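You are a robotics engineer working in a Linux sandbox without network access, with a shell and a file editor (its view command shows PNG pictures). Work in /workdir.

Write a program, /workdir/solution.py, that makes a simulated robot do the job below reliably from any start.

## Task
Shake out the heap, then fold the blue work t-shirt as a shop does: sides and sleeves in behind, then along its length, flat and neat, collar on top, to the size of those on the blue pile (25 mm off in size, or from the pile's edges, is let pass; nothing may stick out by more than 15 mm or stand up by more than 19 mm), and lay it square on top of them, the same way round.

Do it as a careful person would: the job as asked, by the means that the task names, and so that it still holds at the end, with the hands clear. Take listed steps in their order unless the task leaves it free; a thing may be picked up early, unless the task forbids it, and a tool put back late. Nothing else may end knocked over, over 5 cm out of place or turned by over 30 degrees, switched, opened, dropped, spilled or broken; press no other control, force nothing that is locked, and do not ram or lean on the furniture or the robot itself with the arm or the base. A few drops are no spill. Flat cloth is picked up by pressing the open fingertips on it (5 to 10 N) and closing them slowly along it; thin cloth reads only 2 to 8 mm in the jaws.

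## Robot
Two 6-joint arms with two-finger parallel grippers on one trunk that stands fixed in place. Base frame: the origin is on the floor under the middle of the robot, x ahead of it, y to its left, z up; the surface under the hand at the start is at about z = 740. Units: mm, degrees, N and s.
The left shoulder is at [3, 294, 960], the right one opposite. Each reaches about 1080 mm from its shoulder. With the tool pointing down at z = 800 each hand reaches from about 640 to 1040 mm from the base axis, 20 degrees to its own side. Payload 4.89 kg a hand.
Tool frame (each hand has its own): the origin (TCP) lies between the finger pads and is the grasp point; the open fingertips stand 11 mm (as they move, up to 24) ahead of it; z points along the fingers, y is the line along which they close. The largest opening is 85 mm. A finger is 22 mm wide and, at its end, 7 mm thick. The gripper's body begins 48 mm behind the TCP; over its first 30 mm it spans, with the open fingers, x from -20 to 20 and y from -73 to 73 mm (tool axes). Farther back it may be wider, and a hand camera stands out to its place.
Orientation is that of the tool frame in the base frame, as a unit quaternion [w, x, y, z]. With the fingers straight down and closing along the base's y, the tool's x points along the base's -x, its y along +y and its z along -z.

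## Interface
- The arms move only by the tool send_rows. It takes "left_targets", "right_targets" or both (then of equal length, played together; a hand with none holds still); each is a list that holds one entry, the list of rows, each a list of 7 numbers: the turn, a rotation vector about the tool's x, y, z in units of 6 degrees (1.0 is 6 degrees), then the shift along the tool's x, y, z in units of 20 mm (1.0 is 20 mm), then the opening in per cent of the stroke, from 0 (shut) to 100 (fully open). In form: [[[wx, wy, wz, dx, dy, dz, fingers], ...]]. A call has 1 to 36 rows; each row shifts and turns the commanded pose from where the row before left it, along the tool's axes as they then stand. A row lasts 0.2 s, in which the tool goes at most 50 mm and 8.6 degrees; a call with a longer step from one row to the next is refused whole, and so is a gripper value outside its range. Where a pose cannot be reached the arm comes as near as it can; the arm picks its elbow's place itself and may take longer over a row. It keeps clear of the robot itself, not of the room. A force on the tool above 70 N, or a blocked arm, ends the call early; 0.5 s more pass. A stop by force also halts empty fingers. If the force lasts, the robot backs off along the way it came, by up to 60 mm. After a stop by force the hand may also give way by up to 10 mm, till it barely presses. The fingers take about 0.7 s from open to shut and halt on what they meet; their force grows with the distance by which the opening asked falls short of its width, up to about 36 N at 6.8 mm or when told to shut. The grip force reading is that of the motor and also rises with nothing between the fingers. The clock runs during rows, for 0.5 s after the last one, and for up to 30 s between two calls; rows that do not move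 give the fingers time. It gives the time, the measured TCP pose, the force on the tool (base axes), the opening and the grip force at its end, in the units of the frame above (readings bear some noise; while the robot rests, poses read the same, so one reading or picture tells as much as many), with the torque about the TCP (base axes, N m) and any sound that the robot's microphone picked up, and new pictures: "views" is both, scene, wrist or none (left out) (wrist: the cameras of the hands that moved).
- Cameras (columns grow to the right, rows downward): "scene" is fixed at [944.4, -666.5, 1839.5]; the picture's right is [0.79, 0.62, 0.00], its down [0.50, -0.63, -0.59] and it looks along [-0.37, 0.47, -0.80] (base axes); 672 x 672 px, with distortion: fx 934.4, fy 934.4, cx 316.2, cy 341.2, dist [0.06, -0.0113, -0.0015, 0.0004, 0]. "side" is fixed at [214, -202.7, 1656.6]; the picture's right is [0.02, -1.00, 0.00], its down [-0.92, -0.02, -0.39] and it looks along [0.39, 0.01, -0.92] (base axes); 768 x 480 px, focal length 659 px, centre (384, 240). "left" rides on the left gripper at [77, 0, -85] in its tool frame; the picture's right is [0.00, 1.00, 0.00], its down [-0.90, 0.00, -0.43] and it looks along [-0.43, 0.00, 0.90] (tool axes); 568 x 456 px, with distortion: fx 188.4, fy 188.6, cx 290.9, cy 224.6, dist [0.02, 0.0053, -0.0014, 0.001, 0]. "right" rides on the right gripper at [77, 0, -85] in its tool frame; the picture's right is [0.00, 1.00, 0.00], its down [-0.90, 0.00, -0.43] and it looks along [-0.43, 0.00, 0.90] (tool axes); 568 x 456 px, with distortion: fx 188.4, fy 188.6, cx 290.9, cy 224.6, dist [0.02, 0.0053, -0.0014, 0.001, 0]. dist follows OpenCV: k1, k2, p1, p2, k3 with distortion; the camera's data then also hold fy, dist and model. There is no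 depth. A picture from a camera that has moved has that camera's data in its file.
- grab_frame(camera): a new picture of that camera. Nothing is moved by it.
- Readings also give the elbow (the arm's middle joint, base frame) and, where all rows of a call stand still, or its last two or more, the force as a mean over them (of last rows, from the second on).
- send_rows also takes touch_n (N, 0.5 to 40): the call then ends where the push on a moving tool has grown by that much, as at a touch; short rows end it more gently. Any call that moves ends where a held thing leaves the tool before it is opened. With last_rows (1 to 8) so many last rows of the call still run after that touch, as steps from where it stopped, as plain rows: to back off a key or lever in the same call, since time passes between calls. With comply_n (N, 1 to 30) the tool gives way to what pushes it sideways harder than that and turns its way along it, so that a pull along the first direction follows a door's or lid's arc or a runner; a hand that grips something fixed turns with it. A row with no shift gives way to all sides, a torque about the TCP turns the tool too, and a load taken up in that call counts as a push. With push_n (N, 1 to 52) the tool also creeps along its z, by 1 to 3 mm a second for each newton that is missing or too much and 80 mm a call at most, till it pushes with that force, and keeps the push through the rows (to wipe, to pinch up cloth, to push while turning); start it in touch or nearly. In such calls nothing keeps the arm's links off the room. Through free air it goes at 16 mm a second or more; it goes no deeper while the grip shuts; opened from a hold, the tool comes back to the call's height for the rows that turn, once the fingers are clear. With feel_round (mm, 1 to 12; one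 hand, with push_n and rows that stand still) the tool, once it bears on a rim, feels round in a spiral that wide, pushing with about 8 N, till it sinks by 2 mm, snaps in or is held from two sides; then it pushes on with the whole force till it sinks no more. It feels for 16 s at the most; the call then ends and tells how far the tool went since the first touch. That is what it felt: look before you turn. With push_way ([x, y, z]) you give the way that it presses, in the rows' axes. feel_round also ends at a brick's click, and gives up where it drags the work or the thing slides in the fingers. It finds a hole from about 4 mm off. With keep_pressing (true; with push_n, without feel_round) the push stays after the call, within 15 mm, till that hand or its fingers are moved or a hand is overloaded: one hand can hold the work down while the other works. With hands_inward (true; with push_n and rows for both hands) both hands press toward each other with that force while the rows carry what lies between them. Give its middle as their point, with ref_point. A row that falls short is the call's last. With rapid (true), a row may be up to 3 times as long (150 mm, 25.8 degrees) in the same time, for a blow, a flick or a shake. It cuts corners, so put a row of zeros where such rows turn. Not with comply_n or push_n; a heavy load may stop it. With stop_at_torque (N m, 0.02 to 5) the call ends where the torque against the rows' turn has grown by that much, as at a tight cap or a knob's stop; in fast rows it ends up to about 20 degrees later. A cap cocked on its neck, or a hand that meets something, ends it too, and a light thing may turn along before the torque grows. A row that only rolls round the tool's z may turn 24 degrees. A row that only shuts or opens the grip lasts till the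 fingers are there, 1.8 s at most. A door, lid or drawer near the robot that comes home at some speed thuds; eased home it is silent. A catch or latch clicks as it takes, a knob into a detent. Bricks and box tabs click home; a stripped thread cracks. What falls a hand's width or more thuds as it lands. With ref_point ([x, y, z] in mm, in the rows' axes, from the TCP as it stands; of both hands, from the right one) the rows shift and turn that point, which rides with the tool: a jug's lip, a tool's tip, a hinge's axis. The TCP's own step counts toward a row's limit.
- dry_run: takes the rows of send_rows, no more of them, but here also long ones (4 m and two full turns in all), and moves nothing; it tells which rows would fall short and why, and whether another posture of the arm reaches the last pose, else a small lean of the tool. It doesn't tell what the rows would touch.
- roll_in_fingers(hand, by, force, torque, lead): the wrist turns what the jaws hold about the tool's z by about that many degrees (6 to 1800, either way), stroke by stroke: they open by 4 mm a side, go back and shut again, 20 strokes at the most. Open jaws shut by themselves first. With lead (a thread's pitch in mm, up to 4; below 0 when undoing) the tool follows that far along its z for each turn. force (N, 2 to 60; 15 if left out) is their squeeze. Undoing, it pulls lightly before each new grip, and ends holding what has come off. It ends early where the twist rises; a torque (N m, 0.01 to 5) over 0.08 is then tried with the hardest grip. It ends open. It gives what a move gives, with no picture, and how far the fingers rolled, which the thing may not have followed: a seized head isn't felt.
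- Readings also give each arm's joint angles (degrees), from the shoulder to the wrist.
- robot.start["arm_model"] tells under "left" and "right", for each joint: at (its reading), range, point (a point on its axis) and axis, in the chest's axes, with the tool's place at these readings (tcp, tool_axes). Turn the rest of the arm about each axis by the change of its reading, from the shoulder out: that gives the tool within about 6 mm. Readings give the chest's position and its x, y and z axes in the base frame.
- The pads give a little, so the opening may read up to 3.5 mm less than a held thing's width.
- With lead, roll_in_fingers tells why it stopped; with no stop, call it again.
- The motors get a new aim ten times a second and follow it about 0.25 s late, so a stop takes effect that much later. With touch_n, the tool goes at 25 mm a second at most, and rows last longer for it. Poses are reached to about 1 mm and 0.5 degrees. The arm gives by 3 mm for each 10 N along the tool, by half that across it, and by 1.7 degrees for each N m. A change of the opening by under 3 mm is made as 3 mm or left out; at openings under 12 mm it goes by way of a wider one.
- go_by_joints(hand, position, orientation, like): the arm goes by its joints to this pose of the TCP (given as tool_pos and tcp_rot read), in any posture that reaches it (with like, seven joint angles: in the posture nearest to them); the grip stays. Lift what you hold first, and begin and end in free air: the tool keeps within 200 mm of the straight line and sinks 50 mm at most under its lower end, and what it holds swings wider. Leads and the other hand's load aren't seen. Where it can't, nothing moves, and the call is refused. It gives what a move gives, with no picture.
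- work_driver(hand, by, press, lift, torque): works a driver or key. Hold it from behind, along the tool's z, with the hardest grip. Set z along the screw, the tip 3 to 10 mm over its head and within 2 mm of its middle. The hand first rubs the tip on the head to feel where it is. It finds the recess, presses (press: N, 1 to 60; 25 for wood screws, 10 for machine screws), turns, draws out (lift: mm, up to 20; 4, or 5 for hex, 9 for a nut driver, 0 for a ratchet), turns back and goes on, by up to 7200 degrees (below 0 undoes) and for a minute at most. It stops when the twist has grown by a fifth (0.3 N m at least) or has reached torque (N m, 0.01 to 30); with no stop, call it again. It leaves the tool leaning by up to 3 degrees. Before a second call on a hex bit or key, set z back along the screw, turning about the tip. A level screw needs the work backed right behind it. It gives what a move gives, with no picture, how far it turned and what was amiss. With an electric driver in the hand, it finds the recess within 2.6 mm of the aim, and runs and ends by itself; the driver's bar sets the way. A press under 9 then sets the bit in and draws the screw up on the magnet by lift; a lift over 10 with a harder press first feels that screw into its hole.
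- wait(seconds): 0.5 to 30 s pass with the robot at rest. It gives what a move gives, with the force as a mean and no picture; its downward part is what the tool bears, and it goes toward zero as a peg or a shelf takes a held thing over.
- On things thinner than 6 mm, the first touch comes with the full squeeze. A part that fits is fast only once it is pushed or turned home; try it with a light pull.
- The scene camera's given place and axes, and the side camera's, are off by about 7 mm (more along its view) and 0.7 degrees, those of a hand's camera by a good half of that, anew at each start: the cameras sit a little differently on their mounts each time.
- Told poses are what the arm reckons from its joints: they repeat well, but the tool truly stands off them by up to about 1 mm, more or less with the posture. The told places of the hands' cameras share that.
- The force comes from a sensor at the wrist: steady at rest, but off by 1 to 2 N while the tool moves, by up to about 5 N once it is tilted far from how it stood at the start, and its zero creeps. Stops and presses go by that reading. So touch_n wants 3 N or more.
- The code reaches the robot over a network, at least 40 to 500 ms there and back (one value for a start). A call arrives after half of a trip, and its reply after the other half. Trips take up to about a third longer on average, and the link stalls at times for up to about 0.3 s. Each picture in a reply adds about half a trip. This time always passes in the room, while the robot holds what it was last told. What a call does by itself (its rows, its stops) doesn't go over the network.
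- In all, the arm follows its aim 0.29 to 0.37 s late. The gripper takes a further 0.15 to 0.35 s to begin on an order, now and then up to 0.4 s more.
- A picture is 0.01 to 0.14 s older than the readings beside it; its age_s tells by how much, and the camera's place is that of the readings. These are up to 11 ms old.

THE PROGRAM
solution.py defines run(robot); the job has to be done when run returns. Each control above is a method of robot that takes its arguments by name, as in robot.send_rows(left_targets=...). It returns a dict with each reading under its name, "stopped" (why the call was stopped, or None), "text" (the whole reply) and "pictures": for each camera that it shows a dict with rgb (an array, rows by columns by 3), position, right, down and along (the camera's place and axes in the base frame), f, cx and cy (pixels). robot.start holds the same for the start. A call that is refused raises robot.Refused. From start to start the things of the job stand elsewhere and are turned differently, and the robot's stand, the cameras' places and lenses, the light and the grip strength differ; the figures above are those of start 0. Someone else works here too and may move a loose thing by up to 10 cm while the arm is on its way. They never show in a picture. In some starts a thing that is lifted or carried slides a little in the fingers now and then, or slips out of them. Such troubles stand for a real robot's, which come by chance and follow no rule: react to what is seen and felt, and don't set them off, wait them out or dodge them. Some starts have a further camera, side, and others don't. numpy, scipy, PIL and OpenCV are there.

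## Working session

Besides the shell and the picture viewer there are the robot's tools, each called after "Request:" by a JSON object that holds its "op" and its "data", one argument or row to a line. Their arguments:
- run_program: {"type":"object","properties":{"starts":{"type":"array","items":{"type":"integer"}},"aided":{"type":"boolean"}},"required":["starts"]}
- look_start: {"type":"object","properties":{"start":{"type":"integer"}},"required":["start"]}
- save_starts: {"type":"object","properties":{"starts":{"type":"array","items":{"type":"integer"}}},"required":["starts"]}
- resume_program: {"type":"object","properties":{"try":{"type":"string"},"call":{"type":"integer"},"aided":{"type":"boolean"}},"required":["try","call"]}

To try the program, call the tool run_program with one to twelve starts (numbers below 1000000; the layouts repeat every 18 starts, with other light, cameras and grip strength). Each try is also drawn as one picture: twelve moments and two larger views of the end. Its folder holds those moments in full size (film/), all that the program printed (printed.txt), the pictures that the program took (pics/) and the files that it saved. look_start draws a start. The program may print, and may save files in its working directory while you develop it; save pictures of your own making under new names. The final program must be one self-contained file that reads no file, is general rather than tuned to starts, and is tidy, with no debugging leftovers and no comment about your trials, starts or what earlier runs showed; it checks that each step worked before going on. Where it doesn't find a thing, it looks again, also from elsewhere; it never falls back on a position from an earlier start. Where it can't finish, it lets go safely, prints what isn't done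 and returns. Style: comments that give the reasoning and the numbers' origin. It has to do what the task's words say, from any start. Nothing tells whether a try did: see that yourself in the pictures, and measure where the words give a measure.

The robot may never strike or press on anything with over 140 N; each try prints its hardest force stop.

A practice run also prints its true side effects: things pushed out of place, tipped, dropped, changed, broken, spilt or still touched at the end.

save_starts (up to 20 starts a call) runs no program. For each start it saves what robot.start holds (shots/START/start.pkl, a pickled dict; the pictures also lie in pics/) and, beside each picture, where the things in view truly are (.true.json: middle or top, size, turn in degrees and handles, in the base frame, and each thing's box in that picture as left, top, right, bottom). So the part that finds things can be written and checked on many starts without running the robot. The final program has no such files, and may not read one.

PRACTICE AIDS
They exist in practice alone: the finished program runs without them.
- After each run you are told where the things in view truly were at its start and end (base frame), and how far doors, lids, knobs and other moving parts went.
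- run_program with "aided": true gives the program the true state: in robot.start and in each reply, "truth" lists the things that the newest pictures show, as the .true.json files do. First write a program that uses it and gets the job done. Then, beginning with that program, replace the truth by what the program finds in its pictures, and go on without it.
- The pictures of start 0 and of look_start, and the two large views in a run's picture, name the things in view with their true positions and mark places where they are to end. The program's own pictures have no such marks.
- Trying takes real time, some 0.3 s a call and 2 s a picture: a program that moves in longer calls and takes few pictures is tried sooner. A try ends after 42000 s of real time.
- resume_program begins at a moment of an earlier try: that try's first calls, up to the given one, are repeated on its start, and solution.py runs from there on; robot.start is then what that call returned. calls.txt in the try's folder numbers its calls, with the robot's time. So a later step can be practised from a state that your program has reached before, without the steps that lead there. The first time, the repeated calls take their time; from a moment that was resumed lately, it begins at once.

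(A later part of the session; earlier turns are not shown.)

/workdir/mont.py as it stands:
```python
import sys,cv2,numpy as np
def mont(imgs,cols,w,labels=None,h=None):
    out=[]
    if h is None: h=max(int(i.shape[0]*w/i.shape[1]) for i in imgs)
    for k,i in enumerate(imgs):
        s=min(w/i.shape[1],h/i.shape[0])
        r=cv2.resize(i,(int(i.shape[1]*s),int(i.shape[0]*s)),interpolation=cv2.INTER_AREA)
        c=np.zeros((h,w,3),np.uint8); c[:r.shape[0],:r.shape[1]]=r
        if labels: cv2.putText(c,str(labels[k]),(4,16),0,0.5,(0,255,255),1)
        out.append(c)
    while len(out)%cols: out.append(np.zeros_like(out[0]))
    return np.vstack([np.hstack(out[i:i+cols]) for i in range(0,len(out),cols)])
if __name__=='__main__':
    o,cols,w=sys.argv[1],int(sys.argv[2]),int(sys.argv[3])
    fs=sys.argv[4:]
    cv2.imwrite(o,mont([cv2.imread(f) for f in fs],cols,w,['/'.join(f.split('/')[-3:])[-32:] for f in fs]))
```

```bash
cd /workdir && cat src/a_motion.py
```

```text
import numpy as np
import cv2
from scipy import ndimage, optimize
from scipy.spatial.transform import Rotation

V = np.array
HANDS = ("left", "right")
OTHER = {"left": "right", "right": "left"}
UP = V([0.0, 0.0, 1.0])
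SHOULDER = {"left": V([60.0, 420.0, 960.0]), "right": V([60.0, -420.0, 960.0])}   # where the first two axes cross
TOP = 740.0                      # height of the table, from the robot's description
DEPTH, WIDTH = 820.0, 1142.0     # the table, measured in rectified pictures
HOLD = 14.0                      # pinched cloth sits this far ahead of the TCP; hand positions mean this point
TIP = 10.0                       # and the shut fingertips stand this much farther


class Trouble(Exception):
    """A step did not work; the caller may try again."""


def unit(v):
    v = V(v, float)
    return v / max(np.linalg.norm(v), 1e-9)


def heading(v):
    return float(np.degrees(np.arctan2(v[1], v[0])))


def towards(deg):
    return V([np.cos(np.radians(deg)), np.sin(np.radians(deg))])


def wrap(deg, period=360.0):
    return (deg + period / 2) % period - period / 2


def at(xy, height):
    """The place of a hand whose fingertips, if it is upright, are so high over the table."""
    return V([xy[0], xy[1], TOP + TIP + height])


# ---------------------------------------------------------------- arms and room

def posture(roll=0.0, lean=0.0, azimuth=0.0):
    """Tool axes: pointing down, rolled about the vertical, then leant toward an azimuth."""
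    e = np.stack(np.broadcast_arrays(azimuth, -V(lean), V(roll) - azimuth), -1)
    return Rotation.from_euler("ZYZ", e, degrees=True).as_matrix() @ np.diag([-1.0, 1.0, -1.0])


def roll_of(axes):
    q = Rotation.from_matrix(axes @ np.diag([-1.0, 1.0, -1.0])).as_quat()
    return wrap(float(np.degrees(2 * np.arctan2(q[2], q[3]))))


def bearing(hand, p):
    return heading(p - SHOULDER[hand])


def arm_shape(hand, p, axes):
    """Balls that cover the arm (n x m x 3, radii m) and its margin to the joint limits, for n tool poses.

    Link lengths come from robot.start["arm_model"]; the elbow is up, as at the start.
    """
    s = 1 if hand == "left" else -1
    base = SHOULDER[hand]
    x, y, z = axes[:, :, 0], axes[:, :, 1], axes[:, :, 2]
    p = p - HOLD * z
    w3 = p - 242 * z
    d = w3 - base
    r = np.hypot(d[:, 0], d[:, 1])
    a = np.arctan2(d[:, 1], d[:, 0]) + s * np.arcsin(134 / np.maximum(r, 135))
    out = np.stack([np.cos(a), np.sin(a), 0 * a], 1)
    inward = s * np.stack([np.sin(a), -np.cos(a), 0 * a], 1)
    zr, zi = (z * out).sum(1), (z * inward).sum(1)
    n = np.maximum(np.hypot(zr, z[:, 2]), 1e-6)
    link = (zr[:, None] * UP - z[:, 2:] * out) / n[:, None]
    w2 = w3 - 100 * link
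    w1 = w2 - 127 * inward
    er, eu = ((w1 - base) * out).sum(1), w1[:, 2] - base[2]
    reach = np.hypot(er, eu)
    q3 = np.arccos(np.clip((reach ** 2 - 425 ** 2 - 392 ** 2) / (2 * 425 * 392), -1, 1))
    q2 = np.arctan2(er, eu) - np.arctan2(392 * np.sin(q3), 425 + 392 * np.cos(q3))
    q4 = np.degrees(q2 + q3 + np.arctan2(link[:, 2], (link * out).sum(1)))
    q5 = np.degrees(np.arctan2(n, zi))
    q6 = np.degrees(np.arctan2((np.cross(link, x) * z).sum(1), -(link * x).sum(1)))
    elbow = base + 425 * (np.sin(q2)[:, None] * out + np.cos(q2)[:, None] * UP) + 7 * inward
    parts = [(base + 138 * inward, elbow + 131 * inward, 62, 5), (elbow, elbow, 64, 1), (elbow, w1, 46, 7),
             (w1 - 18 * inward, w2, 50, 3), (w2 - 15 * link, w3, 48, 3), (w3 - 15 * z, p - 105 * z, 46, 4),
             (p - 55 * z - 45 * y, p - 55 * z + 45 * y, 27, 3), (p + 77 * x - 90 * z,) * 2 + (26, 1),
             (p + 8 * z,) * 2 + (16, 1)]
    balls = np.stack([u + (w - u) * t for u, w, _, k in parts for t in np.linspace(0, 1, k)], 1)
    radii = V([float(rad) for _, _, rad, k in parts for _ in range(k)])
    # A degree from a limit counts as 3 mm; the wrist also stays 20 degrees off its straight (singular) pose.
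    margin = np.min([2 * (815 - reach), r - 190, 3 * (163 - np.degrees(q3)), 3 * (q5 - 20), 3 * (162 - q5),
                     3 * (170 - abs(q6)), 3 * (q4 + 20), 3 * (250 - q4)], 0)
    return balls, radii, margin


# Keep-out boxes from the table's near left corner (x ahead, y left, z from the floor), triangulated with
# the hand cameras: back wall, right wall, the rack on the left, the wall shelf and its two brackets.
ROOM = V([[[DEPTH, -3000, 0], [3000, 3000, 3000]], [[-3000, -3000, 0], [3000, -WIDTH, 3000]],
          [[360, 8, 0], [900, 900, 1780]], [[588, -1050, 1455], [900, -95, 2300]],
          [[680, -241, 1320], [900, -211, 1460]], [[680, -935, 1320], [900, -905, 1460]]], float)


def room_gap(balls, radii, corner):
    q = balls - V([corner[0], corner[1], 0.0])
    gap = np.min([np.linalg.norm(np.maximum(np.maximum(lo - q, q - hi), 0), axis=2) for lo, hi in ROOM], 0)
    # All but the fingertips stay off the table; its height is known well, so 20 mm of the margin are waived.
    over = balls[:, :-1, 2] - radii[:-1] - TOP + 20
    return np.minimum((gap - radii).min(1), over.min(1))


def arms_gap(a, b, radii):
    """Least distance between each of the shapes a and the one shape b; both are known well, so 20 mm are added."""
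    d2 = (a * a).sum(2)[:, :, None] + (b * b).sum(1) - 2 * a @ b.T
    return (np.sqrt(np.maximum(d2, 0)) - radii[:, None] - radii).min((1, 2)) + 20


def crowding(gap):
    """Cost of a clearance: none from 45 mm on, steep below 15 mm."""
    return (np.maximum(45 - gap, 0) / 15) ** 2 + 3 * np.maximum(15 - gap, 0)


LEANS = V([(0, 0)] + [(t, a) for t in range(12, 97, 12) for a in range(-180, 180, 45 if t < 20 else 20)], float)


def finger_reach(opening):
    """How far the fingertips stand ahead of the TCP: 11 mm open, 24 mm shut, on the arc of their linkage."""
    return float(np.interp(opening, [0, 25, 40, 60, 75, 85], [24, 24, 22.8, 19, 14.5, 11]))


class Arms:
    """Moves both hands along straight legs and leans the tools so that the arms clear the room."""

    def __init__(self, robot):
        self.robot, self.last = robot, robot.start
        self.opening = {h: 0.0 if self.width(h) < 12 else min(self.width(h), 85.0) for h in HANDS}
        self.corner = None

    def pos(self, hand):
        return self.last[hand + "_tool_pos"] + HOLD * self.axes(hand)[:, 2]

    def axes(self, hand):
        return Rotation.from_quat(np.roll(self.last[hand + "_tcp_rot"], -1)).as_matrix()

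    def force(self, hand):
        return V(self.last[hand + "_force"], float)

    def width(self, hand):
        return self.last[hand + "_gripper_width"]

    def cost(self, hand, p, axes, other=None):
        balls, radii, margin = arm_shape(hand, p, axes)
        total = crowding(room_gap(balls, radii, self.corner)) + crowding(margin)
        return total if other is None else total + crowding(arms_gap(balls, other, radii))

    def effort(self, hand, p):
        """How hard a point is to reach with a lean that still allows a pinch."""
        leans = LEANS[LEANS[:, 0] <= 36]
        return float((self.cost(hand, p, posture(0, *leans.T)) + (leans[:, 0] / 15) ** 2).min())

    def shape(self, hand, p=None, axes=None):
        p, axes = self.pos(hand) if p is None else p, self.axes(hand) if axes is None else axes
        return arm_shape(hand, p, axes[None])[0][0]

    def _knots(self, legs):
        """Cuts the legs into pieces of at most 140 mm, at whose ends the lean can be chosen."""
        now = {h: dict(p=self.pos(h), roll=roll_of(self.axes(h)), axes=self.axes(h), open=self.opening[h])
               for h in HANDS}
        knots = [dict(now)]
        for leg in legs:
            end = {}
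            for h in HANDS:
                way = leg.get(h, {})
                axes = way.get("axes", None if "p" in way or "roll" in way else "keep")
                roll = roll_of(axes) if isinstance(axes, np.ndarray) else way.get("roll", now[h]["roll"])
                end[h] = dict(p=V(way.get("p", now[h]["p"]), float), roll=roll, axes=axes,
                              open=way.get("open", now[h]["open"]))
            # The last joint cannot pass half a turn from the way the arm points.
            rolls = {h: [bearing(h, w["p"]) + wrap(w["roll"] - bearing(h, w["p"])) for w in (now[h], end[h])] for h in HANDS}
            n = 1 + int(max(max(np.linalg.norm(end[h]["p"] - now[h]["p"]) / 140, np.ptp(rolls[h]) / 60) for h in HANDS))
            for i in range(1, n + 1):
                knot = dict(step=leg.get("step", 46.0), rows=leg.get("rows", 1) / n)
                for h in HANDS:
                    a, b = now[h], end[h]
                    free = i < n and not isinstance(b["axes"], str)
                    knot[h] = dict(b, p=a["p"] + (b["p"] - a["p"]) * i / n, axes=None if free else b["axes"],
                                   roll=np.interp(i, (0, n), rolls[h]))
                knots.append(knot)
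            now = end
        return knots

    def _lean(self, hand, knots, others):
        """The cheapest chain of tool axes over the knots: clear, upright and without quick turns."""
        options, total, back = [knots[0][hand]["axes"][None]], np.zeros(1), []
        for before, knot, other in zip(knots, knots[1:], others[1:]):
            way = knot[hand]
            if isinstance(way["axes"], str):
                axes, came = options[-1], np.arange(len(total))
            else:
                axes = posture(way["roll"], *LEANS.T) if way["axes"] is None else way["axes"][None]
                trace = options[-1].reshape(-1, 9) @ axes.reshape(-1, 9).T
                turn = np.degrees(np.arccos(np.clip((trace - 1) / 2, -1, 1)))
                room = 14 + np.linalg.norm(way["p"] - before[hand]["p"]) / 8
                paths = total[:, None] + (turn / room) ** 2
                came = paths.argmin(0)
                total = paths.min(0) + 3.5 * (1 + axes[:, 2, 2])
            total = total + self.cost(hand, way["p"], axes, other)
            options.append(axes)
            back.append(came)
        i, chain = int(total.argmin()), []
        for axes, came in zip(options[:0:-1], back[::-1]):
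            chain.append(axes[i])
            i = came[i]
        return [options[0][0]] + chain[::-1]

    def plan(self, legs, turn=8.3):
        """Poses and openings of each row, and the least clearance to the room, the limits and the other arm."""
        knots = self._knots(legs)
        moving = [h for h in HANDS if any(h in leg for leg in legs)]
        chain = {h: [self.axes(h)] * len(knots) for h in HANDS}
        for n, h in enumerate(moving + moving[:len(moving) - 1]):
            o = OTHER[h]
            known = n > 0 or o not in moving
            chain[h] = self._lean(h, knots, [self.shape(o, k[o]["p"], a) if known else None
                                             for k, a in zip(knots, chain[o])])
        track = {h: [] for h in HANDS}
        for i in range(1, len(knots)):
            a, b = knots[i - 1], knots[i]
            spin = {h: Rotation.from_matrix(chain[h][i - 1].T @ chain[h][i]).as_rotvec() for h in HANDS}
            n = int(np.ceil(max([b["rows"]] + [np.linalg.norm(b[h]["p"] - a[h]["p"]) / b["step"] for h in HANDS]
                                + [np.degrees(np.linalg.norm(spin[h])) / turn for h in HANDS])))
            for h in HANDS:
                track[h] += [(a[h]["p"] + (b[h]["p"] - a[h]["p"]) * k / n,
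                              chain[h][i - 1] @ Rotation.from_rotvec(spin[h] * k / n).as_matrix(), b[h]["open"])
                             for k in range(1, n + 1)]
        shapes = {h: arm_shape(h, V([t[0] for t in track[h]]), V([t[1] for t in track[h]])) for h in HANDS}
        radii = shapes["left"][1]
        gaps = dict(room=min(room_gap(shapes[h][0], radii, self.corner).min() for h in moving),
                    limits=min(shapes[h][2].min() for h in moving),
                    arms=min(arms_gap(a[None], b, radii)[0] for a, b in zip(shapes["left"][0], shapes["right"][0])))
        return {h: track[h] for h in moving}, gaps

    def move(self, *legs, look=False, **options):
        """Each leg gives for a hand p, roll or axes, and open (mm); and step (mm a row) or rows."""
        track, gaps = self.plan(legs, 16.0 if options.get("rapid") else 8.3)
        if gaps["room"] < 3:
            raise Trouble("no way that is clear of the furniture")
        count = len(next(iter(track.values())))
        for first in range(0, count, 36):
            call = dict(options)
            for h, poses in track.items():
                p, axes, rows = self.pos(h), self.axes(h), []
                if first:
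                    p, axes = track[h][first - 1][:2]
                for q, turned, opening in poses[first:first + 36]:
                    spin = Rotation.from_matrix(axes.T @ turned).as_rotvec(degrees=True)
                    shift = axes.T @ (q - p - HOLD * (turned - axes)[:, 2])
                    rows.append([float(v) for v in (*spin / 6, *shift / 20, opening / 0.85)])
                    p, axes, self.opening[h] = q, turned, opening
                call[h + "_targets"] = [rows]
            if look and first + 36 >= count:
                call["views"] = "wrist"
            self.last = self.robot.send_rows(**call)
            if self.last["stopped"]:
                break
        return self.last

    def send(self, hands, rows, **options):
        """The same rows, as they are, for some hands."""
        self.last = self.robot.send_rows(**{hand + "_targets": [rows] for hand in hands}, **options)
        self.opening.update({hand: rows[-1][6] * 0.85 for hand in hands})
```

```bash
cd /workdir && cat src/b_vision.py src/z_dev.py build.py
```

```text
# ---------------------------------------------------------------- seeing the table from above

CELL = 2.0                       # mm a cell of the map; a hand camera resolves about 4 mm from its lookout
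ORIGIN = V([80.0, -920.0])
GRID = ORIGIN + CELL * np.stack(np.mgrid[:620, :800], -1)
PILE_TOP = 39.0                  # two folded shirts, by triangulation


def cell(xy):
    """Column and row of a place, as OpenCV counts them."""
    return (V(xy, float) - ORIGIN)[..., ::-1] / CELL


def sample(layer, xy):
    col, row = np.moveaxis(cell(xy), -1, 0)
    return ndimage.map_coordinates(layer, [row, col], order=1, output=float)


def across(direction):
    """The direction a quarter turn to the left."""
    return V([-direction[1], direction[0]])


def project(camera, points):
    """Pixels and depths of points; those behind the lens or beyond its model land far outside."""
    q = (points - V(camera["position"])) @ V([camera["right"], camera["down"], camera["along"]]).T
    depth = np.maximum(q[..., 2], 1.0)
    x, y = q[..., 0] / depth, q[..., 1] / depth
    r2 = x * x + y * y
    k1, k2, p1, p2, k3 = camera.get("dist", [0.0] * 5)
    gain = 1 + r2 * (k1 + r2 * (k2 + r2 * k3))
    u = camera["cx"] + camera["f"] * (x * gain + 2 * p1 * x * y + p2 * (r2 + 2 * x * x))
    v = camera["cy"] + camera.get("fy", camera["f"]) * (y * gain + 2 * p2 * x * y + p1 * (r2 + 2 * y * y))
    return np.where((r2 > 7)[..., None], -1e4, np.stack([u, v], -1)), depth


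def own_outline(arms, hand):
    """Mask of what the robot hides of a hand's picture: that hand's fingers and the other arm."""
    camera = arms.last["pictures"][hand]
    hidden = np.zeros(camera["rgb"].shape[:2], np.uint8)
    half = arms.width(hand) / 2
    tip = finger_reach(2 * half) + 3
    for s in (-1, 1):
        pad = [(x, s * y, z) for x in (-13, 13) for y in (half - 4, half + 14) for z in (tip, tip - 45)]
        link = [(x, s * y, z) for x in (-18, 18) for y, z in ((half - 3, tip - 38), (half + 22, tip - 38), (8, -55), (75, -55))]
        for part in (pad, link):
            pixels = project(camera, arms.last[hand + "_tool_pos"] + V(part) @ arms.axes(hand).T)[0]
            cv2.fillConvexPoly(hidden, cv2.convexHull(pixels[pixels[:, 0] > -1e3].astype(np.int32)), 1)
    hidden[int(0.7 * len(hidden)):] = 1
    other = OTHER[hand]
    balls, radii, _ = arm_shape(other, arms.pos(other), arms.axes(other)[None])
    eye = V(camera["position"])
    for ball, radius in zip(balls[0], radii + 22):
        side = unit(np.cross(ball - eye, UP))
        rim = towards(np.arange(0, 360, 30)).T @ V([side, unit(np.cross(ball - eye, side))])
        pixels = project(camera, ball + radius * rim)[0]
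        if (pixels[:, 0] > -1e3).any():
            cv2.fillConvexPoly(hidden, cv2.convexHull(pixels[pixels[:, 0] > -1e3].astype(np.int32)), 1)
    return hidden


class View:
    """A hand camera's picture, laid onto a level plane so high over the table."""

    def __init__(self, camera, hidden, height):
        self.camera, self.height = camera, height
        pixels = project(camera, np.dstack([GRID, np.full(GRID.shape[:2], TOP + height)]))[0].astype(np.float32)
        self.rgb = cv2.remap(camera["rgb"].astype(np.float32), pixels, None, cv2.INTER_LINEAR)
        self.seen = cv2.erode(cv2.remap(1 - hidden, pixels, None, cv2.INTER_NEAREST), np.ones((5, 5))) > 0
        # Most of the view is grey table, which gives the camera's colour cast.
        red, _, blue = np.moveaxis(cv2.GaussianBlur(self.rgb, (0, 0), 0.8) + 3, -1, 0)
        tint = (blue - red) / (blue + red)
        self.tint = tint - np.median(tint[self.seen & (abs(tint) < 0.15)])
        # Tint is about 0.4 on the shirts, 0 on the table and the white print, and -0.3 on the orange print.
        self.blue = np.clip(self.tint / 0.2 - 0.5, 0, 1) * self.seen

    def behind(self, pile):
        """The cells that the pile covers from this camera, whose error grows with the distance."""
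        eye = V(self.camera["position"])
        corners = pile.corners(12 + np.linalg.norm(pile.centre - eye[:2]) / 35)
        corners = np.vstack([corners, pile.point(pile.length / 2 + 32, V([-95, 95]))])
        shadow = [eye[:2] + (corners - eye[:2]) * (eye[2] - TOP - self.height) / (eye[2] - TOP - z) for z in (0, PILE_TOP)]
        return polygon(cv2.convexHull(np.vstack(shadow).astype(np.float32))[:, 0])


def polygon(corners):
    mask = np.zeros(GRID.shape[:2], np.uint8)
    cv2.fillPoly(mask, [np.round(cell(corners) * 16).astype(np.int32)], 1, shift=4)
    return mask > 0


def find_table(views):
    """The near left corner: where the table's rectangle runs along most brightness steps."""
    rows, cols = int(DEPTH / CELL), int(WIDTH / CELL)
    score = 0
    for view in views:
        grey = np.log(view.rgb.mean(2) + 12)
        plain = ndimage.binary_erosion(view.seen & (view.tint < 0.2), iterations=6)
        # Steps are averaged over 80 mm along an edge, which cancels the stains, and capped, so that length counts.
        ahead, aside = [np.minimum(abs(ndimage.uniform_filter1d(
            plain * ndimage.gaussian_filter(grey, 2.5, order=order), 40, axis)), 0.025)
            for order, axis in (((1, 0), 1), ((0, 1), 0))]
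        ahead, aside = np.cumsum(ahead, 1), np.cumsum(aside, 0)
        ahead, aside = ahead[:, cols:] - ahead[:, :-cols], aside[rows:] - aside[:-rows]
        score = score + ahead[rows:] + ahead[:-rows] + aside[:, cols:] + aside[:, :-cols]
    row, col = np.unravel_index(ndimage.gaussian_filter(score, 2).argmax(), score.shape)
    return GRID[row, col + cols]


# ======== development hooks
import os, time, traceback, pickle, re
np.set_printoptions(precision=1, suppress=True, linewidth=200)
def log(*a):
    with open('log.txt', 'a') as f: print(*a, file=f)
class DevArms(Arms):
    def plan(s, legs, turn=8.3):
        tr, g = super().plan(legs, turn); s.tr = tr
        log('  -- rows', len(next(iter(tr.values()))), {k: round(float(v)) for k, v in g.items()}, 'lean', {h: round(float(np.degrees(np.arccos(min(1, min(-x[1][2, 2] for x in v)))))) for h, v in tr.items()})
        if g['room'] < 25:
            for h, v in tr.items():
                b, r, _ = arm_shape(h, V([x[0] for x in v]), V([x[1] for x in v])); q = b - V([*s.corner, 0.])
                d = V([np.linalg.norm(np.maximum(np.maximum(lo - q, q - hi), 0), axis=2) - r for lo, hi in ROOM]); k, i, j = np.unravel_index(d.argmin(), d.shape)
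                if d.min() < 25: log('     NEAR', h, 'back right rack shelf brL brR'.split()[k], 'row', i, 'ball', j, round(d.min()), q[i, j])
        if os.environ.get('TRACE'):
            for h, v in tr.items(): log('     ', h, ' '.join(f'{np.degrees(np.arccos(min(1,-x[1][2, 2]))):.0f}@{heading(x[1][:, 2]):.0f}' for x in v[::3] + v[-1:]))
        return tr, g
    def note(s, t):
        r = s.last; s.calls = getattr(s, 'calls', 0) + 1
        log('     real', round(time.time() - t), 'clock', r['clock'], r['stopped'] or '', [l for l in r['text'].split('\n') if re.search('reach|leant|sound|left the', l)] or '')
        for h in HANDS: log('     ', h, s.pos(h) - V([*s.corner, TOP + TIP]), 'err', s.pos(h) - s.tr[h][-1][0] if h in s.tr else '', 'F', r[h + '_force'], 'w', r[h + '_gripper_width'], r[h + '_grasp_force'])
        for o in r.get('truth') or []:
            if o['name'] == 'blue work t-shirt': log('      truth', (V(o['own_corners']) - V([*s.corner, TOP])).astype(int).tolist(), 'neck', V(o['neck']) - V([*s.corner, TOP]), 'open', o['lies_open'], 'top', o['top_z'] - TOP)
    def move(s, *legs, **kw):
        t = time.time(); r = super().move(*legs, **kw); s.note(t); return r
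    def send(s, *a, **kw):
        t = time.time(); super().send(*a, **kw); log('  -- send', kw); s.note(t)
COUNT = [0]
def snap(job, cloth, name, marks=(), rects=(), views=None):
    COUNT[0] += 1
    vs = views or cloth.dev_views
    w = V([v.seen + 0.02 for v in vs])[..., None]
    im = np.ascontiguousarray((V([v.rgb for v in vs]) * w).sum(0) / w.sum(0) * (0.6 + 0.6 * cloth.seen[..., None]))
    im[cloth.mask ^ morph(cloth.mask, cv2.MORPH_ERODE, 2)] = (255, 0, 0)
    for r in [job.pile, *rects]:
        if r: cv2.polylines(im, [np.round(cell(r.corners())).astype(np.int32)], True, (255, 255, 0), 1)
    for m in marks: cv2.circle(im, tuple(int(round(v)) for v in cell(m)), 3, (0, 255, 0), -1)
    (c0, r0), (c1, r1) = cell(job.spot(-60, -1120)).astype(int), cell(job.spot(820, 50)).astype(int)
    cv2.imwrite(f'look{COUNT[0]:02d}_{name}.png', np.clip(im[max(r0, 0):r1, max(c0, 0):c1], 0, 255).astype(np.uint8)[::-1, ::-1, ::-1])
_init = Cloth.__init__
def _keep(s, views, *a, **k): _init(s, views, *a, **k); s.dev_views = views
Cloth.__init__ = _keep
class DevJob(Job):
    def __init__(s, robot):
        super().__init__(robot); s.arms = DevArms(robot)
    def keep(s, name): pickle.dump((s.arms.last, s.arms.corner, s.pile and vars(s.pile)), open(f'state{COUNT[0]:02d}_{name}.pkl', 'wb'))
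    def overview(s, *a):
        c = super().overview(*a); hem = find_hem(c) if c.area else None
        strip = c.area and find_strip(c); body = hem and find_flat(c, hem)
        snap(s, c, 'over', hem or (), [r for r in (strip, body) if r]); s.keep('over')
        log('OVERVIEW', COUNT[0], 'corner', s.arms.corner, 'pile', s.pile.centre, round(heading(s.pile.axis), 1), round(s.pile.length), round(s.pile.width), 'area', c.area, 'hem', hem, *[(n, r.centre - s.arms.corner, round(heading(r.axis), 1), round(r.width)) for n, r in (('strip', strip), ('body', body)) if r])
        return c
    def loose_cloth(s):
        c = super().loose_cloth(); snap(s, c, 'loose', find_hem(c) or ()); s.keep('loose'); log('LOOSE', COUNT[0], c.area, find_hem(c)); return c
    def pinch(s, points, axes, *a):
        log('PINCH', {h: (p - s.arms.corner, round(roll_of(axes[h]))) for h, p in points.items()}); super().pinch(points, axes, *a)
    def hover(s, grips, *a, **k):
        log('HOVER', {h: (g[0] - s.arms.corner, round(g[1])) for h, g in grips.items()}); return super().hover(grips, *a, **k)
for _n in ('spread', 'shake_and_lay', 'lay_flat', 'fold_sides', 'fold_length', 'put_down'):
    def _wrap(n):
        def f(s, *a):
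            log('=====', n, time.strftime('%T')); STEPS.append(n[:8]); return getattr(Job, n)(s, *a)
        return f
    setattr(DevJob, _n, _wrap(_n))
STEPS = []
def run(robot):
    import glob
    start = int(re.search(r'start(\d+)', os.getcwd()).group(1))
    G = globals(); G['start'] = start
    exec(open('/workdir/src/variants.py').read(), G)
    for f in sorted(glob.glob(f'/workdir/queue/{start}_*.py')):
        try: os.rename(f, 'variant.py')
        except OSError:
            try: __import__('shutil').move(f, 'variant.py')
            except OSError: continue
        log('VARIANT', f, open('variant.py').read()); exec(open('variant.py').read(), G); break
    job = G.get('JOB', DevJob)(robot)
    try:
        if robot.start['clock'] > 0:
            _, job.arms.corner, pile = pickle.load(open(sorted(glob.glob(f"/workdir/runs/{G.get('SRC', '019')}_start{start}/state*_over.pkl"))[-1], 'rb'))
            job.pile = Rect(**pile); job.table = polygon(job.spot(0, 0) + V([[-30, 0], [DEPTH, 0], [DEPTH, -WIDTH], [-30, -WIDTH]]))
            job.find_room = lambda: None
        G['experiment'](job) if 'experiment' in G else job.work()
        final_look(job)
    except Exception:
        log(traceback.format_exc()); print(traceback.format_exc()[-300:])
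    print(STEPS)
def final_look(job):
    x, y = job.pile.centre - job.arms.corner
    COUNT[0] += 1
    job.go(dict(left=job.lookout("left", 150, -110), right=dict(p=at(job.spot(x - 20, y), 420), axes=posture(0, 8, 0), open=85)), look=True); job.keep('end')
    for n, azs in (('side', range(-100, -79, 5)), ('diag', [*range(-150, -124, 5), *range(-55, -34, 5)])):
        park = dict(left=job.lookout("left", 150, -110), right=job.lookout("right", 219, -900))
        ways = [(h, dict(p=at(job.pile.centre - (290 if n == 'side' else 330) * towards(az), 135 if lean > 70 else 112), axes=posture(az, lean, az), open=85)) for h in HANDS for az in azs for lean in (78, 66)]
        h, pose = min(ways, key=lambda w: job.arms.cost(w[0], w[1]['p'], w[1]['axes'][None], job.arms.shape(OTHER[w[0]], park[OTHER[w[0]]]['p'], park[OTHER[w[0]]]['axes']))[0] - w[1]['axes'][2, 2] * 5)
        job.go({OTHER[h]: park[OTHER[h]]}, {h: dict(pose, p=pose['p'] + (0, 0, 120))}, {h: pose}, look=True); job.arms.last['hand'] = h; job.keep(n)
        job.go({h: dict(pose, p=pose['p'] + (0, 0, 120))})
import sys
parts=[open(f'/workdir/src/{f}.py').read() for f in ('a_motion','b_vision','c_find','d_job')]
s=''.join(parts)
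if 'final' not in sys.argv: s+=open('/workdir/src/z_dev.py').read()
open('/workdir/solution.py','w').write(s)
```

```bash
cd /workdir && cat src/c_find.py
```

```text
# ---------------------------------------------------------------- finding the pile and the shirt

# Sizes of the work shirt, measured on it lying flat and on the pile. Places along it count from the back of the neck.
LENGTH, HEM, PRINT = 660.0, 475.0, 258.0     # length, width and the middle of the chest print
FOLDED = (340.0, 272.0)          # a shirt on the pile, from its fold to its shoulders; the collar adds 25


class Rect:
    """A rectangle on the table; its axis points to the collar."""

    def __init__(self, centre, axis, length, width):
        self.centre, self.axis, self.length, self.width = V(centre, float), unit(axis), length, width

    def point(self, along, aside=0.0):
        return self.centre + np.multiply.outer(along, self.axis) + np.multiply.outer(aside, across(self.axis))

    def corners(self, margin=0.0):
        return self.point(V([1, 1, -1, -1]) * (self.length / 2 + margin), V([1, -1, -1, 1]) * (self.width / 2 + margin))

    def local(self, points):
        return (points - self.centre) @ V([self.axis, across(self.axis)]).T

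    def beyond(self, points):
        """How far points lie outside; negative inside."""
        return (abs(self.local(points)) - V([self.length, self.width]) / 2).max(-1)


def disc(radius):
    return cv2.getStructuringElement(cv2.MORPH_ELLIPSE, (2 * int(radius / CELL) + 1,) * 2)


def morph(mask, operation, radius):
    return cv2.morphologyEx(mask.astype(np.uint8), operation, disc(radius)) > 0


class Cloth:
    """The blue cloth in some views, within a region and leaving out what a box on the table covers."""

    def __init__(self, views, region, box=None):
        seen = V([view.seen & region & (box is None or ~view.behind(box)) for view in views])
        blue = V([view.blue for view in views])
        self.seen = seen.any(0)
        mean = (blue * seen).sum(0) / np.maximum(seen.sum(0), 1)
        # What stands up hides table behind it, elsewhere for each camera: cloth is only where all agree.
        filled = V([ndimage.binary_fill_holes(morph(layer > 0.5, cv2.MORPH_CLOSE, 10)) for layer in blue * seen])
        self.all = morph(self.seen & (filled | ~seen).all(0), cv2.MORPH_OPEN, 6)
        self.any = filled.any(0)
        labels = ndimage.label(self.all)[0]
        self.mask = labels == 1 + np.bincount(labels.ravel(), minlength=2)[1:].argmax()
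        self.points = GRID[self.mask]
        self.area = len(self.points) * CELL ** 2
        inner = morph(self.all, cv2.MORPH_ERODE, 12)
        self.ink = inner & self.seen & (mean < 0.5)
        # For edges the cameras are averaged, which halves their errors.
        self.cover = np.where(self.seen, np.maximum(mean, inner), np.nan)

    def edge(self, starts, direction, reach):
        """How far from each start the cloth ends, along a direction; NaN where no end is seen."""
        values = sample(self.cover, np.atleast_2d(starts)[:, None] + np.arange(reach)[:, None] * direction)
        first = (values > 0.5).argmin(1)
        return np.where((first > 0) & (values[np.arange(len(first)), first] <= 0.5), first - 0.5, np.nan)

    def print_centre(self, region):
        """The middle of the chest print, or None if under half of its 12000 square mm show."""
        ink = GRID[self.ink & region]
        return ink.mean(0) if len(ink) * CELL ** 2 > 6000 else None

    def fit(self, rect):
        """Moves a rectangle's four sides onto the cloth's edges; stray points, where other cloth touches, count little."""
        for _ in range(2):
            found = []
            for side, out in enumerate((rect.axis, across(rect.axis), -rect.axis, -across(rect.axis))):
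                half, span = (rect.width / 2, rect.length) if side % 2 else (rect.length / 2, rect.width)
                places = np.linspace(-0.4, 0.4, 17) * span
                gaps = self.edge(rect.centre + (half - 35) * out + places[:, None] * across(out), out, 75) - 35
                found += [(side, place, gap) for place, gap in zip(places, gaps) if np.isfinite(gap)]
            if len(found) < 20:
                return None
            side, place, gap = V(found).T
            x = optimize.least_squares(lambda x: np.append(x[side.astype(int)] - x[4] * place - gap, x[:4] / 10),
                                       np.zeros(5), loss="cauchy", f_scale=3).x
            rect = Rect(rect.point((x[0] - x[2]) / 2, (x[1] - x[3]) / 2), rect.axis + x[4] * across(rect.axis),
                        rect.length + x[0] + x[2], rect.width + x[1] + x[3])
        return rect

    def facing(self, rect, sign):
        """The rectangle turned so that the print lies on the given side of its middle; None without a print."""
        centre = self.print_centre(polygon(rect.corners()))
        if centre is None:
            return None
        return Rect(rect.centre, rect.axis * sign * np.sign(rect.local(centre)[0]), rect.length, rect.width)

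    def tip(self, score):
        """The end of the cloth where a score of its points is highest, and the way out of the cloth there."""
        end = self.points[score > score.max() - 3].mean(0)
        end = self.points[np.linalg.norm(self.points - end, axis=1).argmin()]
        return end, unit(end - self.points[np.linalg.norm(self.points - end, axis=1) < 55].mean(0))


def find_pile(cloth, last=None):
    """The pile is the printed blue rectangle with bare table round it."""
    coarse = 4
    layer = cv2.resize(cloth.all.astype(np.float32), None, fx=1 / coarse, fy=1 / coarse, interpolation=cv2.INTER_AREA)
    places = GRID[coarse // 2::coarse, coarse // 2::coarse]
    offsets = CELL * coarse * np.stack(np.mgrid[-36:37, -36:37], -1)
    # Somebody may shift it by 100 mm, but no farther.
    far = 0 if last is None else np.linalg.norm(places - last.centre, axis=2) > 130
    best = (0.6, None)
    for angle in range(0, 180, 5):
        beyond = Rect((0, 0), towards(angle), *FOLDED).beyond(offsets)
        inside, ring = beyond < -5, (beyond > 12) & (beyond < 40)
        score = cv2.filter2D(layer, -1, inside / inside.sum() - ring / ring.sum(), borderType=cv2.BORDER_CONSTANT) - far
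        if score.max() > best[0]:
            best = score.max(), Rect(places.reshape(-1, 2)[score.argmax()], towards(angle), *FOLDED)
    rect = best[1] and cloth.fit(best[1])
    rect = rect and cloth.facing(rect, -1)
    # The outline is that of both shirts, and the lower one lies turned by 3 degrees to the right.
    return rect and Rect(rect.centre, towards(heading(rect.axis) + 1.4), rect.length, rect.width)


def find_lobe(cloth):
    """The end of what sticks out farthest from the cloth's bulk: a sleeve or a corner."""
    # The bulk stands high, so it is taken with all that it hides from either camera.
    depth = ndimage.distance_transform_edt(cloth.any & morph(cloth.mask, cv2.MORPH_DILATE, 50))
    bulk = ndimage.distance_transform_edt(depth < 0.6 * depth.max()) * CELL
    return cloth.tip(bulk[cloth.mask])


def find_hem(cloth):
    """The hem's left and right corner, if it lies open and away from the robot: a square end of the shirt's width."""
    best = (0.86, None)
    points = cloth.points[::3]
    for angle in range(-40, 41, 2):
        ahead, left = towards(angle), across(towards(angle))
        along = points @ ahead
        aside = points[along > along.max() - 130] @ left
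        if HEM - 55 < np.ptp(aside) < HEM + 40:
            band = np.stack(np.meshgrid(along.max() - np.arange(2, 130, 4), np.linspace(aside.min(), aside.max(), 50)), -1)
            cover = sample(cloth.cover, band @ V([ahead, left]))
            best = max(best, (np.nanmean(cover), angle), key=lambda option: option[0])
    if best[1] is None:
        return None
    ends = [cloth.tip(cloth.points @ towards(best[1] + turn))[0] for turn in (40, -40)]
    return ends if HEM - 65 < np.linalg.norm(ends[0] - ends[1]) < HEM + 30 else None


def find_flat(cloth, hem):
    """The body's rectangle, if the shirt lies flat from the hem to both shoulders."""
    middle = np.mean(hem, 0)
    axis = across(unit(hem[0] - hem[1]))
    body = cloth.fit(Rect(middle + axis * 160, axis, 320, HEM))
    if body is None:
        return None
    body = Rect(body.point((LENGTH - body.length) / 2), body.axis, LENGTH, body.width)
    # 130 mm from the middle, the shoulders' edge is 16 mm short of the neck.
    shoulders = sample(cloth.mask, body.point(LENGTH / 2 - 50, V([-130, 130])))
    return body if shoulders.min() > 0.5 and abs(body.width - HEM) < 25 else None


def find_strip(cloth):
    """The shirt with its sides folded in: a full rectangle of its whole length, print up."""
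    centre, size, angle = cv2.minAreaRect(cloth.points.astype(np.float32))
    rect = Rect(centre, towards(angle + 90 * (size[1] > size[0])), max(size), min(size))
    if not LENGTH - 130 < rect.length < LENGTH + 35 or rect.width > FOLDED[1] + 40 or cloth.area < 0.8 * rect.length * rect.width:
        return None
    rect = cloth.fit(rect)
    rect = rect and cloth.facing(rect, 1)
    if rect is None or abs(wrap(heading(rect.axis) - 90)) > 40:
        return None
    # The collar may hang over the table's edge and the hem may touch the pile, so the print gives the place.
    along = rect.local(cloth.print_centre(cloth.mask))[0]
    return Rect(rect.point(along + PRINT - LENGTH / 2), rect.axis, LENGTH, rect.width)
```

```bash
cd /workdir && ls runs | tail -30 && ls runs/023_start1 runs/023_start1/pics | head -80 && grep -n "HOVER\|=====\|OVERVIEW\|PINCH" runs/023_start1/log.txt | head -30; cat vt.py; cat v/t2.py | head -40
```

```text
017_start3
017_start4
017_start5
017_start6
017_start7
017_start8
018_start10
018_start11
018_start12
018_start13
018_start14
018_start15
018_start16
018_start17
018_start9
019_start0
019_start1
019_start12
019_start17
019_start2
019_start3
020_start1
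021_start2
022_start2
023_start0
023_start1
023_start12
023_start17
023_start3
023_start4
runs/023_start1:
calls.txt
film
film.png
log.txt
look01_over.png
look02_loose.png
look03_loose.png
look04_loose.png
look05_over.png
look06_over.png
look07_over.png
look08_over.png
look09_over.png
look10_over.png
look11_over.png
look12_over.png
look13_over.png
look14_over.png
look15_over.png
pics
printed.txt
solution.py
state01_over.pkl
state02_loose.pkl
state03_loose.pkl
state04_loose.pkl
state05_over.pkl
state06_over.pkl
state07_over.pkl
state08_over.pkl
state09_over.pkl
state10_over.pkl
state11_over.pkl
state12_over.pkl
state13_over.pkl
state14_over.pkl
state15_over.pkl
state16_diag.pkl
state16_end.pkl
state16_side.pkl
variant.py

runs/023_start1/pics:
000_left.json
000_left.png
000_right.json
000_right.png
000_scene.json
000_scene.png
000_side.json
000_side.png
001_left.json
001_left.png
001_right.json
001_right.png
002_left.json
002_left.png
002_right.json
002_right.png
004_left.json
004_left.png
010_left.json
010_left.png
010_right.json
010_right.png
011_right.json
011_right.png
022_right.json
022_right.png
024_right.json
024_right.png
035_right.json
035_right.png
038_left.json
038_left.png
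038_right.json
038_right.png
040_left.json
040_left.png
13:OVERVIEW 1 corner [366. 542.] pile [ 610.4 -306.3] -2.0 342 272 area 36748.0 hem None
14:===== spread 03:16:44
15:HOVER {'left': (array([ 267.6, -590.1]), -79)}
21:PINCH {'left': (array([ 259.6, -594.2]), -57)}
38:HOVER {'right': (array([ 381.5, -491.9]), 25)}
44:PINCH {'right': (array([ 383.5, -493.9]), 25)}
55:===== shake_and_lay 03:23:33
82:HOVER {'right': (array([ 396.4, -656.5]), 62)}
88:PINCH {'right': (array([ 387.2, -661.2]), 40)}
99:===== shake_and_lay 03:31:42
136:OVERVIEW 5 corner [366. 542.] pile [ 610.2 -301.8] -2.4 341 281 area 227572.0 hem [array([900., 304.]), array([ 880., -146.])]
137:===== lay_flat 03:36:15
138:HOVER {'left': (array([ 519.2, -251.5]), 132), 'right': (array([ 500.5, -673.2]), 42)}
144:PINCH {'left': (array([ 519. , -243.3]), -48), 'right': (array([ 494.1, -667.9]), 42)}
180:OVERVIEW 6 corner [366. 542.] pile [ 609.8 -306.5] -1.9 342 272 area 302108.0 hem [array([1056.,  298.]), array([ 992., -142.])] ('body', array([ 344.8, -410.6]), 170.5, 476)
181:===== fold_sides 03:39:37
182:HOVER {'left': (array([  33.9, -487.4]), -9), 'right': (array([ 629.7, -586.9]), -9)}
188:PINCH {'left': (array([  45.3, -489.3]), -9), 'right': (array([ 648.9, -590.1]), -9)}
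224:OVERVIEW 7 corner [366. 542.] pile [ 610.5 -306.5] -2.0 342 272 area 149300.0 hem None ('strip', array([ 171.9, -329.3]), 90.0, 230)
225:===== fold_length 03:44:35
226:HOVER {'left': (array([ 108.4, -377.3]), 0), 'right': (array([ 238.4, -377.3]), 0)}
232:===== put_down 03:44:40
243:OVERVIEW 8 corner [366. 542.] pile [ 610.5 -306.8] -2.0 342 272 area 149304.0 hem None ('strip', array([ 171.8, -329.3]), 89.9, 229)
244:===== fold_length 03:44:46
245:HOVER {'left': (array([ 108.2, -377.2]), 0), 'right': (array([ 238.2, -377.4]), 0)}
251:===== put_down 03:44:50
262:OVERVIEW 9 corner [366. 542.] pile [ 610.2 -307.3] -2.0 342 272 area 149508.0 hem None ('strip', array([ 171.6, -330. ]), 89.8, 228)
263:===== fold_length 03:44:55
264:HOVER {'left': (array([ 107.9, -377.7]), 0), 'right': (array([ 237.9, -378.2]), 0)}
270:===== put_down 03:44:59
import sys,pickle,json,glob
sys.path.insert(0,'/workdir')
for f in ('a_motion','b_vision','c_find'): exec(open(f'/workdir/src/{f}.py').read())
from mont import mont
import geo
np.set_printoptions(precision=1,suppress=True,linewidth=170)
class R: pass
def arms_of(state):
    r=R(); r.start=state; return Arms(r)
def show(im):
    im=np.asarray(im)
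    if im.ndim==2: im=np.dstack([im*255.]*3)
    return np.ascontiguousarray(np.clip(im,0,255).astype(np.uint8)[::-1,::-1,::-1])
def dot(im,xy,c=(255,255,0),r=3): cv2.circle(im,tuple(int(round(v)) for v in cell(xy)),r,c,-1)
def line(im,pts,c=(255,255,0),closed=True): cv2.polylines(im,[np.round(cell(V(pts))).astype(np.int32)],closed,c,1)
def survey(i,n): return arms_of(pickle.load(open(glob.glob(f'/workdir/runs/01[78]_start{i}/{n}.pkl')[0],'rb')))
def crop(im,lo,hi):
    (c0,r0),(c1,r1)=cell(lo).astype(int),cell(hi).astype(int); return im[max(r0,0):r1,max(c0,0):c1]
def from_pics(prefix,op=48):
    import os
    st={'pictures':{}}
    M=V([[0,1,0],[-.9,0,-.43],[-.43,0,.9]])
    for h in HANDS:
        f=f'/workdir/runs/{prefix}_{h}.png'
        if os.path.exists(f):
            c=geo.load(f); st['pictures'][h]=c
            ax=Rotation.from_matrix(V([c['right'],c['down'],c['along']]).T@M)
            st[h+'_tool_pos']=V(c['position'])-ax.as_matrix()@V([77,0,-85]); st[h+'_tcp_rot']=np.roll(ax.as_quat(),1)
        else: st[h+'_tool_pos']=V([380,500,810.]); st[h+'_tcp_rot']=[0,0,1,0]
        st[h+'_gripper_width']=op
    return arms_of(st)
from vt import *
import time
TAB={0:(274,338),1:(372,543),2:(188,550),3:(324,496),4:(268,443),5:(274,345),6:(373,540),7:(276,347),8:(320,545),9:(274,442),10:(326,493),11:(222,391),12:(228,295),13:(322,502),14:(222,491),15:(274,436),16:(230,390),17:(373,545)}
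PIL={0:(537,-450,-95),1:(619,-309,-92),2:(409,-303,-94),3:(555,-354,-89),4:(496,-375,-90),5:(530,-496,-88),6:(629,-303,-95),7:(541,-549,-102),8:(590,-349,-77),9:(523,-349,-87),10:(578,-330,-80),11:(439,-493,-89),12:(446,-572,-87),13:(577,-324,-83),14:(468,-309,-96),15:(516,-371,-98),16:(465,-510,-86),17:(627,-258,-99)}
def table(c): return polygon(V(c)+V([[-30,0],[DEPTH,0],[DEPTH,-WIDTH],[-30,-WIDTH]]))
def margin(c,tip):
    depth = ndimage.distance_transform_edt(c.any & morph(c.mask, cv2.MORPH_DILATE, 50)); b=(ndimage.distance_transform_edt(depth < 0.6 * depth.max()) * CELL)[c.mask]
    return round(b.max()),round(b[np.linalg.norm(c.points-tip,axis=1)>70].max())
if __name__=='__main__':
  ims=[]
  for i in range(18):
    A=survey(i,'b'); t=time.time()
    hid={h:own_outline(A,h) for h in HANDS}
    reg=table(TAB[i])
    top=Cloth([View(A.last['pictures']['right'],hid['right'],30)],reg)
    p=find_pile(top)
    vs=[View(A.last['pictures'][h],hid[h],3) for h in HANDS]
    c=Cloth(vs,reg,p); tip,out=find_lobe(c); t=time.time()-t
    tr=A.last['truth'][0]
    print(i,'pile err',p.centre-PIL[i][:2],round(heading(p.axis)-PIL[i][2]-90,1),round(p.length),round(p.width),'ink',(top.ink&polygon(p.corners())).sum()*4,p.local(top.print_centre(polygon(p.corners()))),'lobe err',tip-tr['own_corners'][2][:2],'margin',margin(c,tip),'hem',find_hem(c),'strip',find_strip(c),round(t,2))
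    im=np.ascontiguousarray(vs[0].rgb*0.5+vs[1].rgb*.5)*1.3
    im[c.mask^morph(c.mask,cv2.MORPH_ERODE,2)]=(255,0,0); line(im,p.corners()); dot(im,tip,(0,255,0),2); line(im,[tip,tip+out*40],(0,255,0)); dot(im,tr['own_corners'][2][:2],(255,0,255),2)
    X0,YL=TAB[i]; ims.append(show(crop(im,(X0-20,YL-1100),(X0+600,YL-250))))
  cv2.imwrite('v/a.png',mont(ims,4,425,list(range(18))))
```

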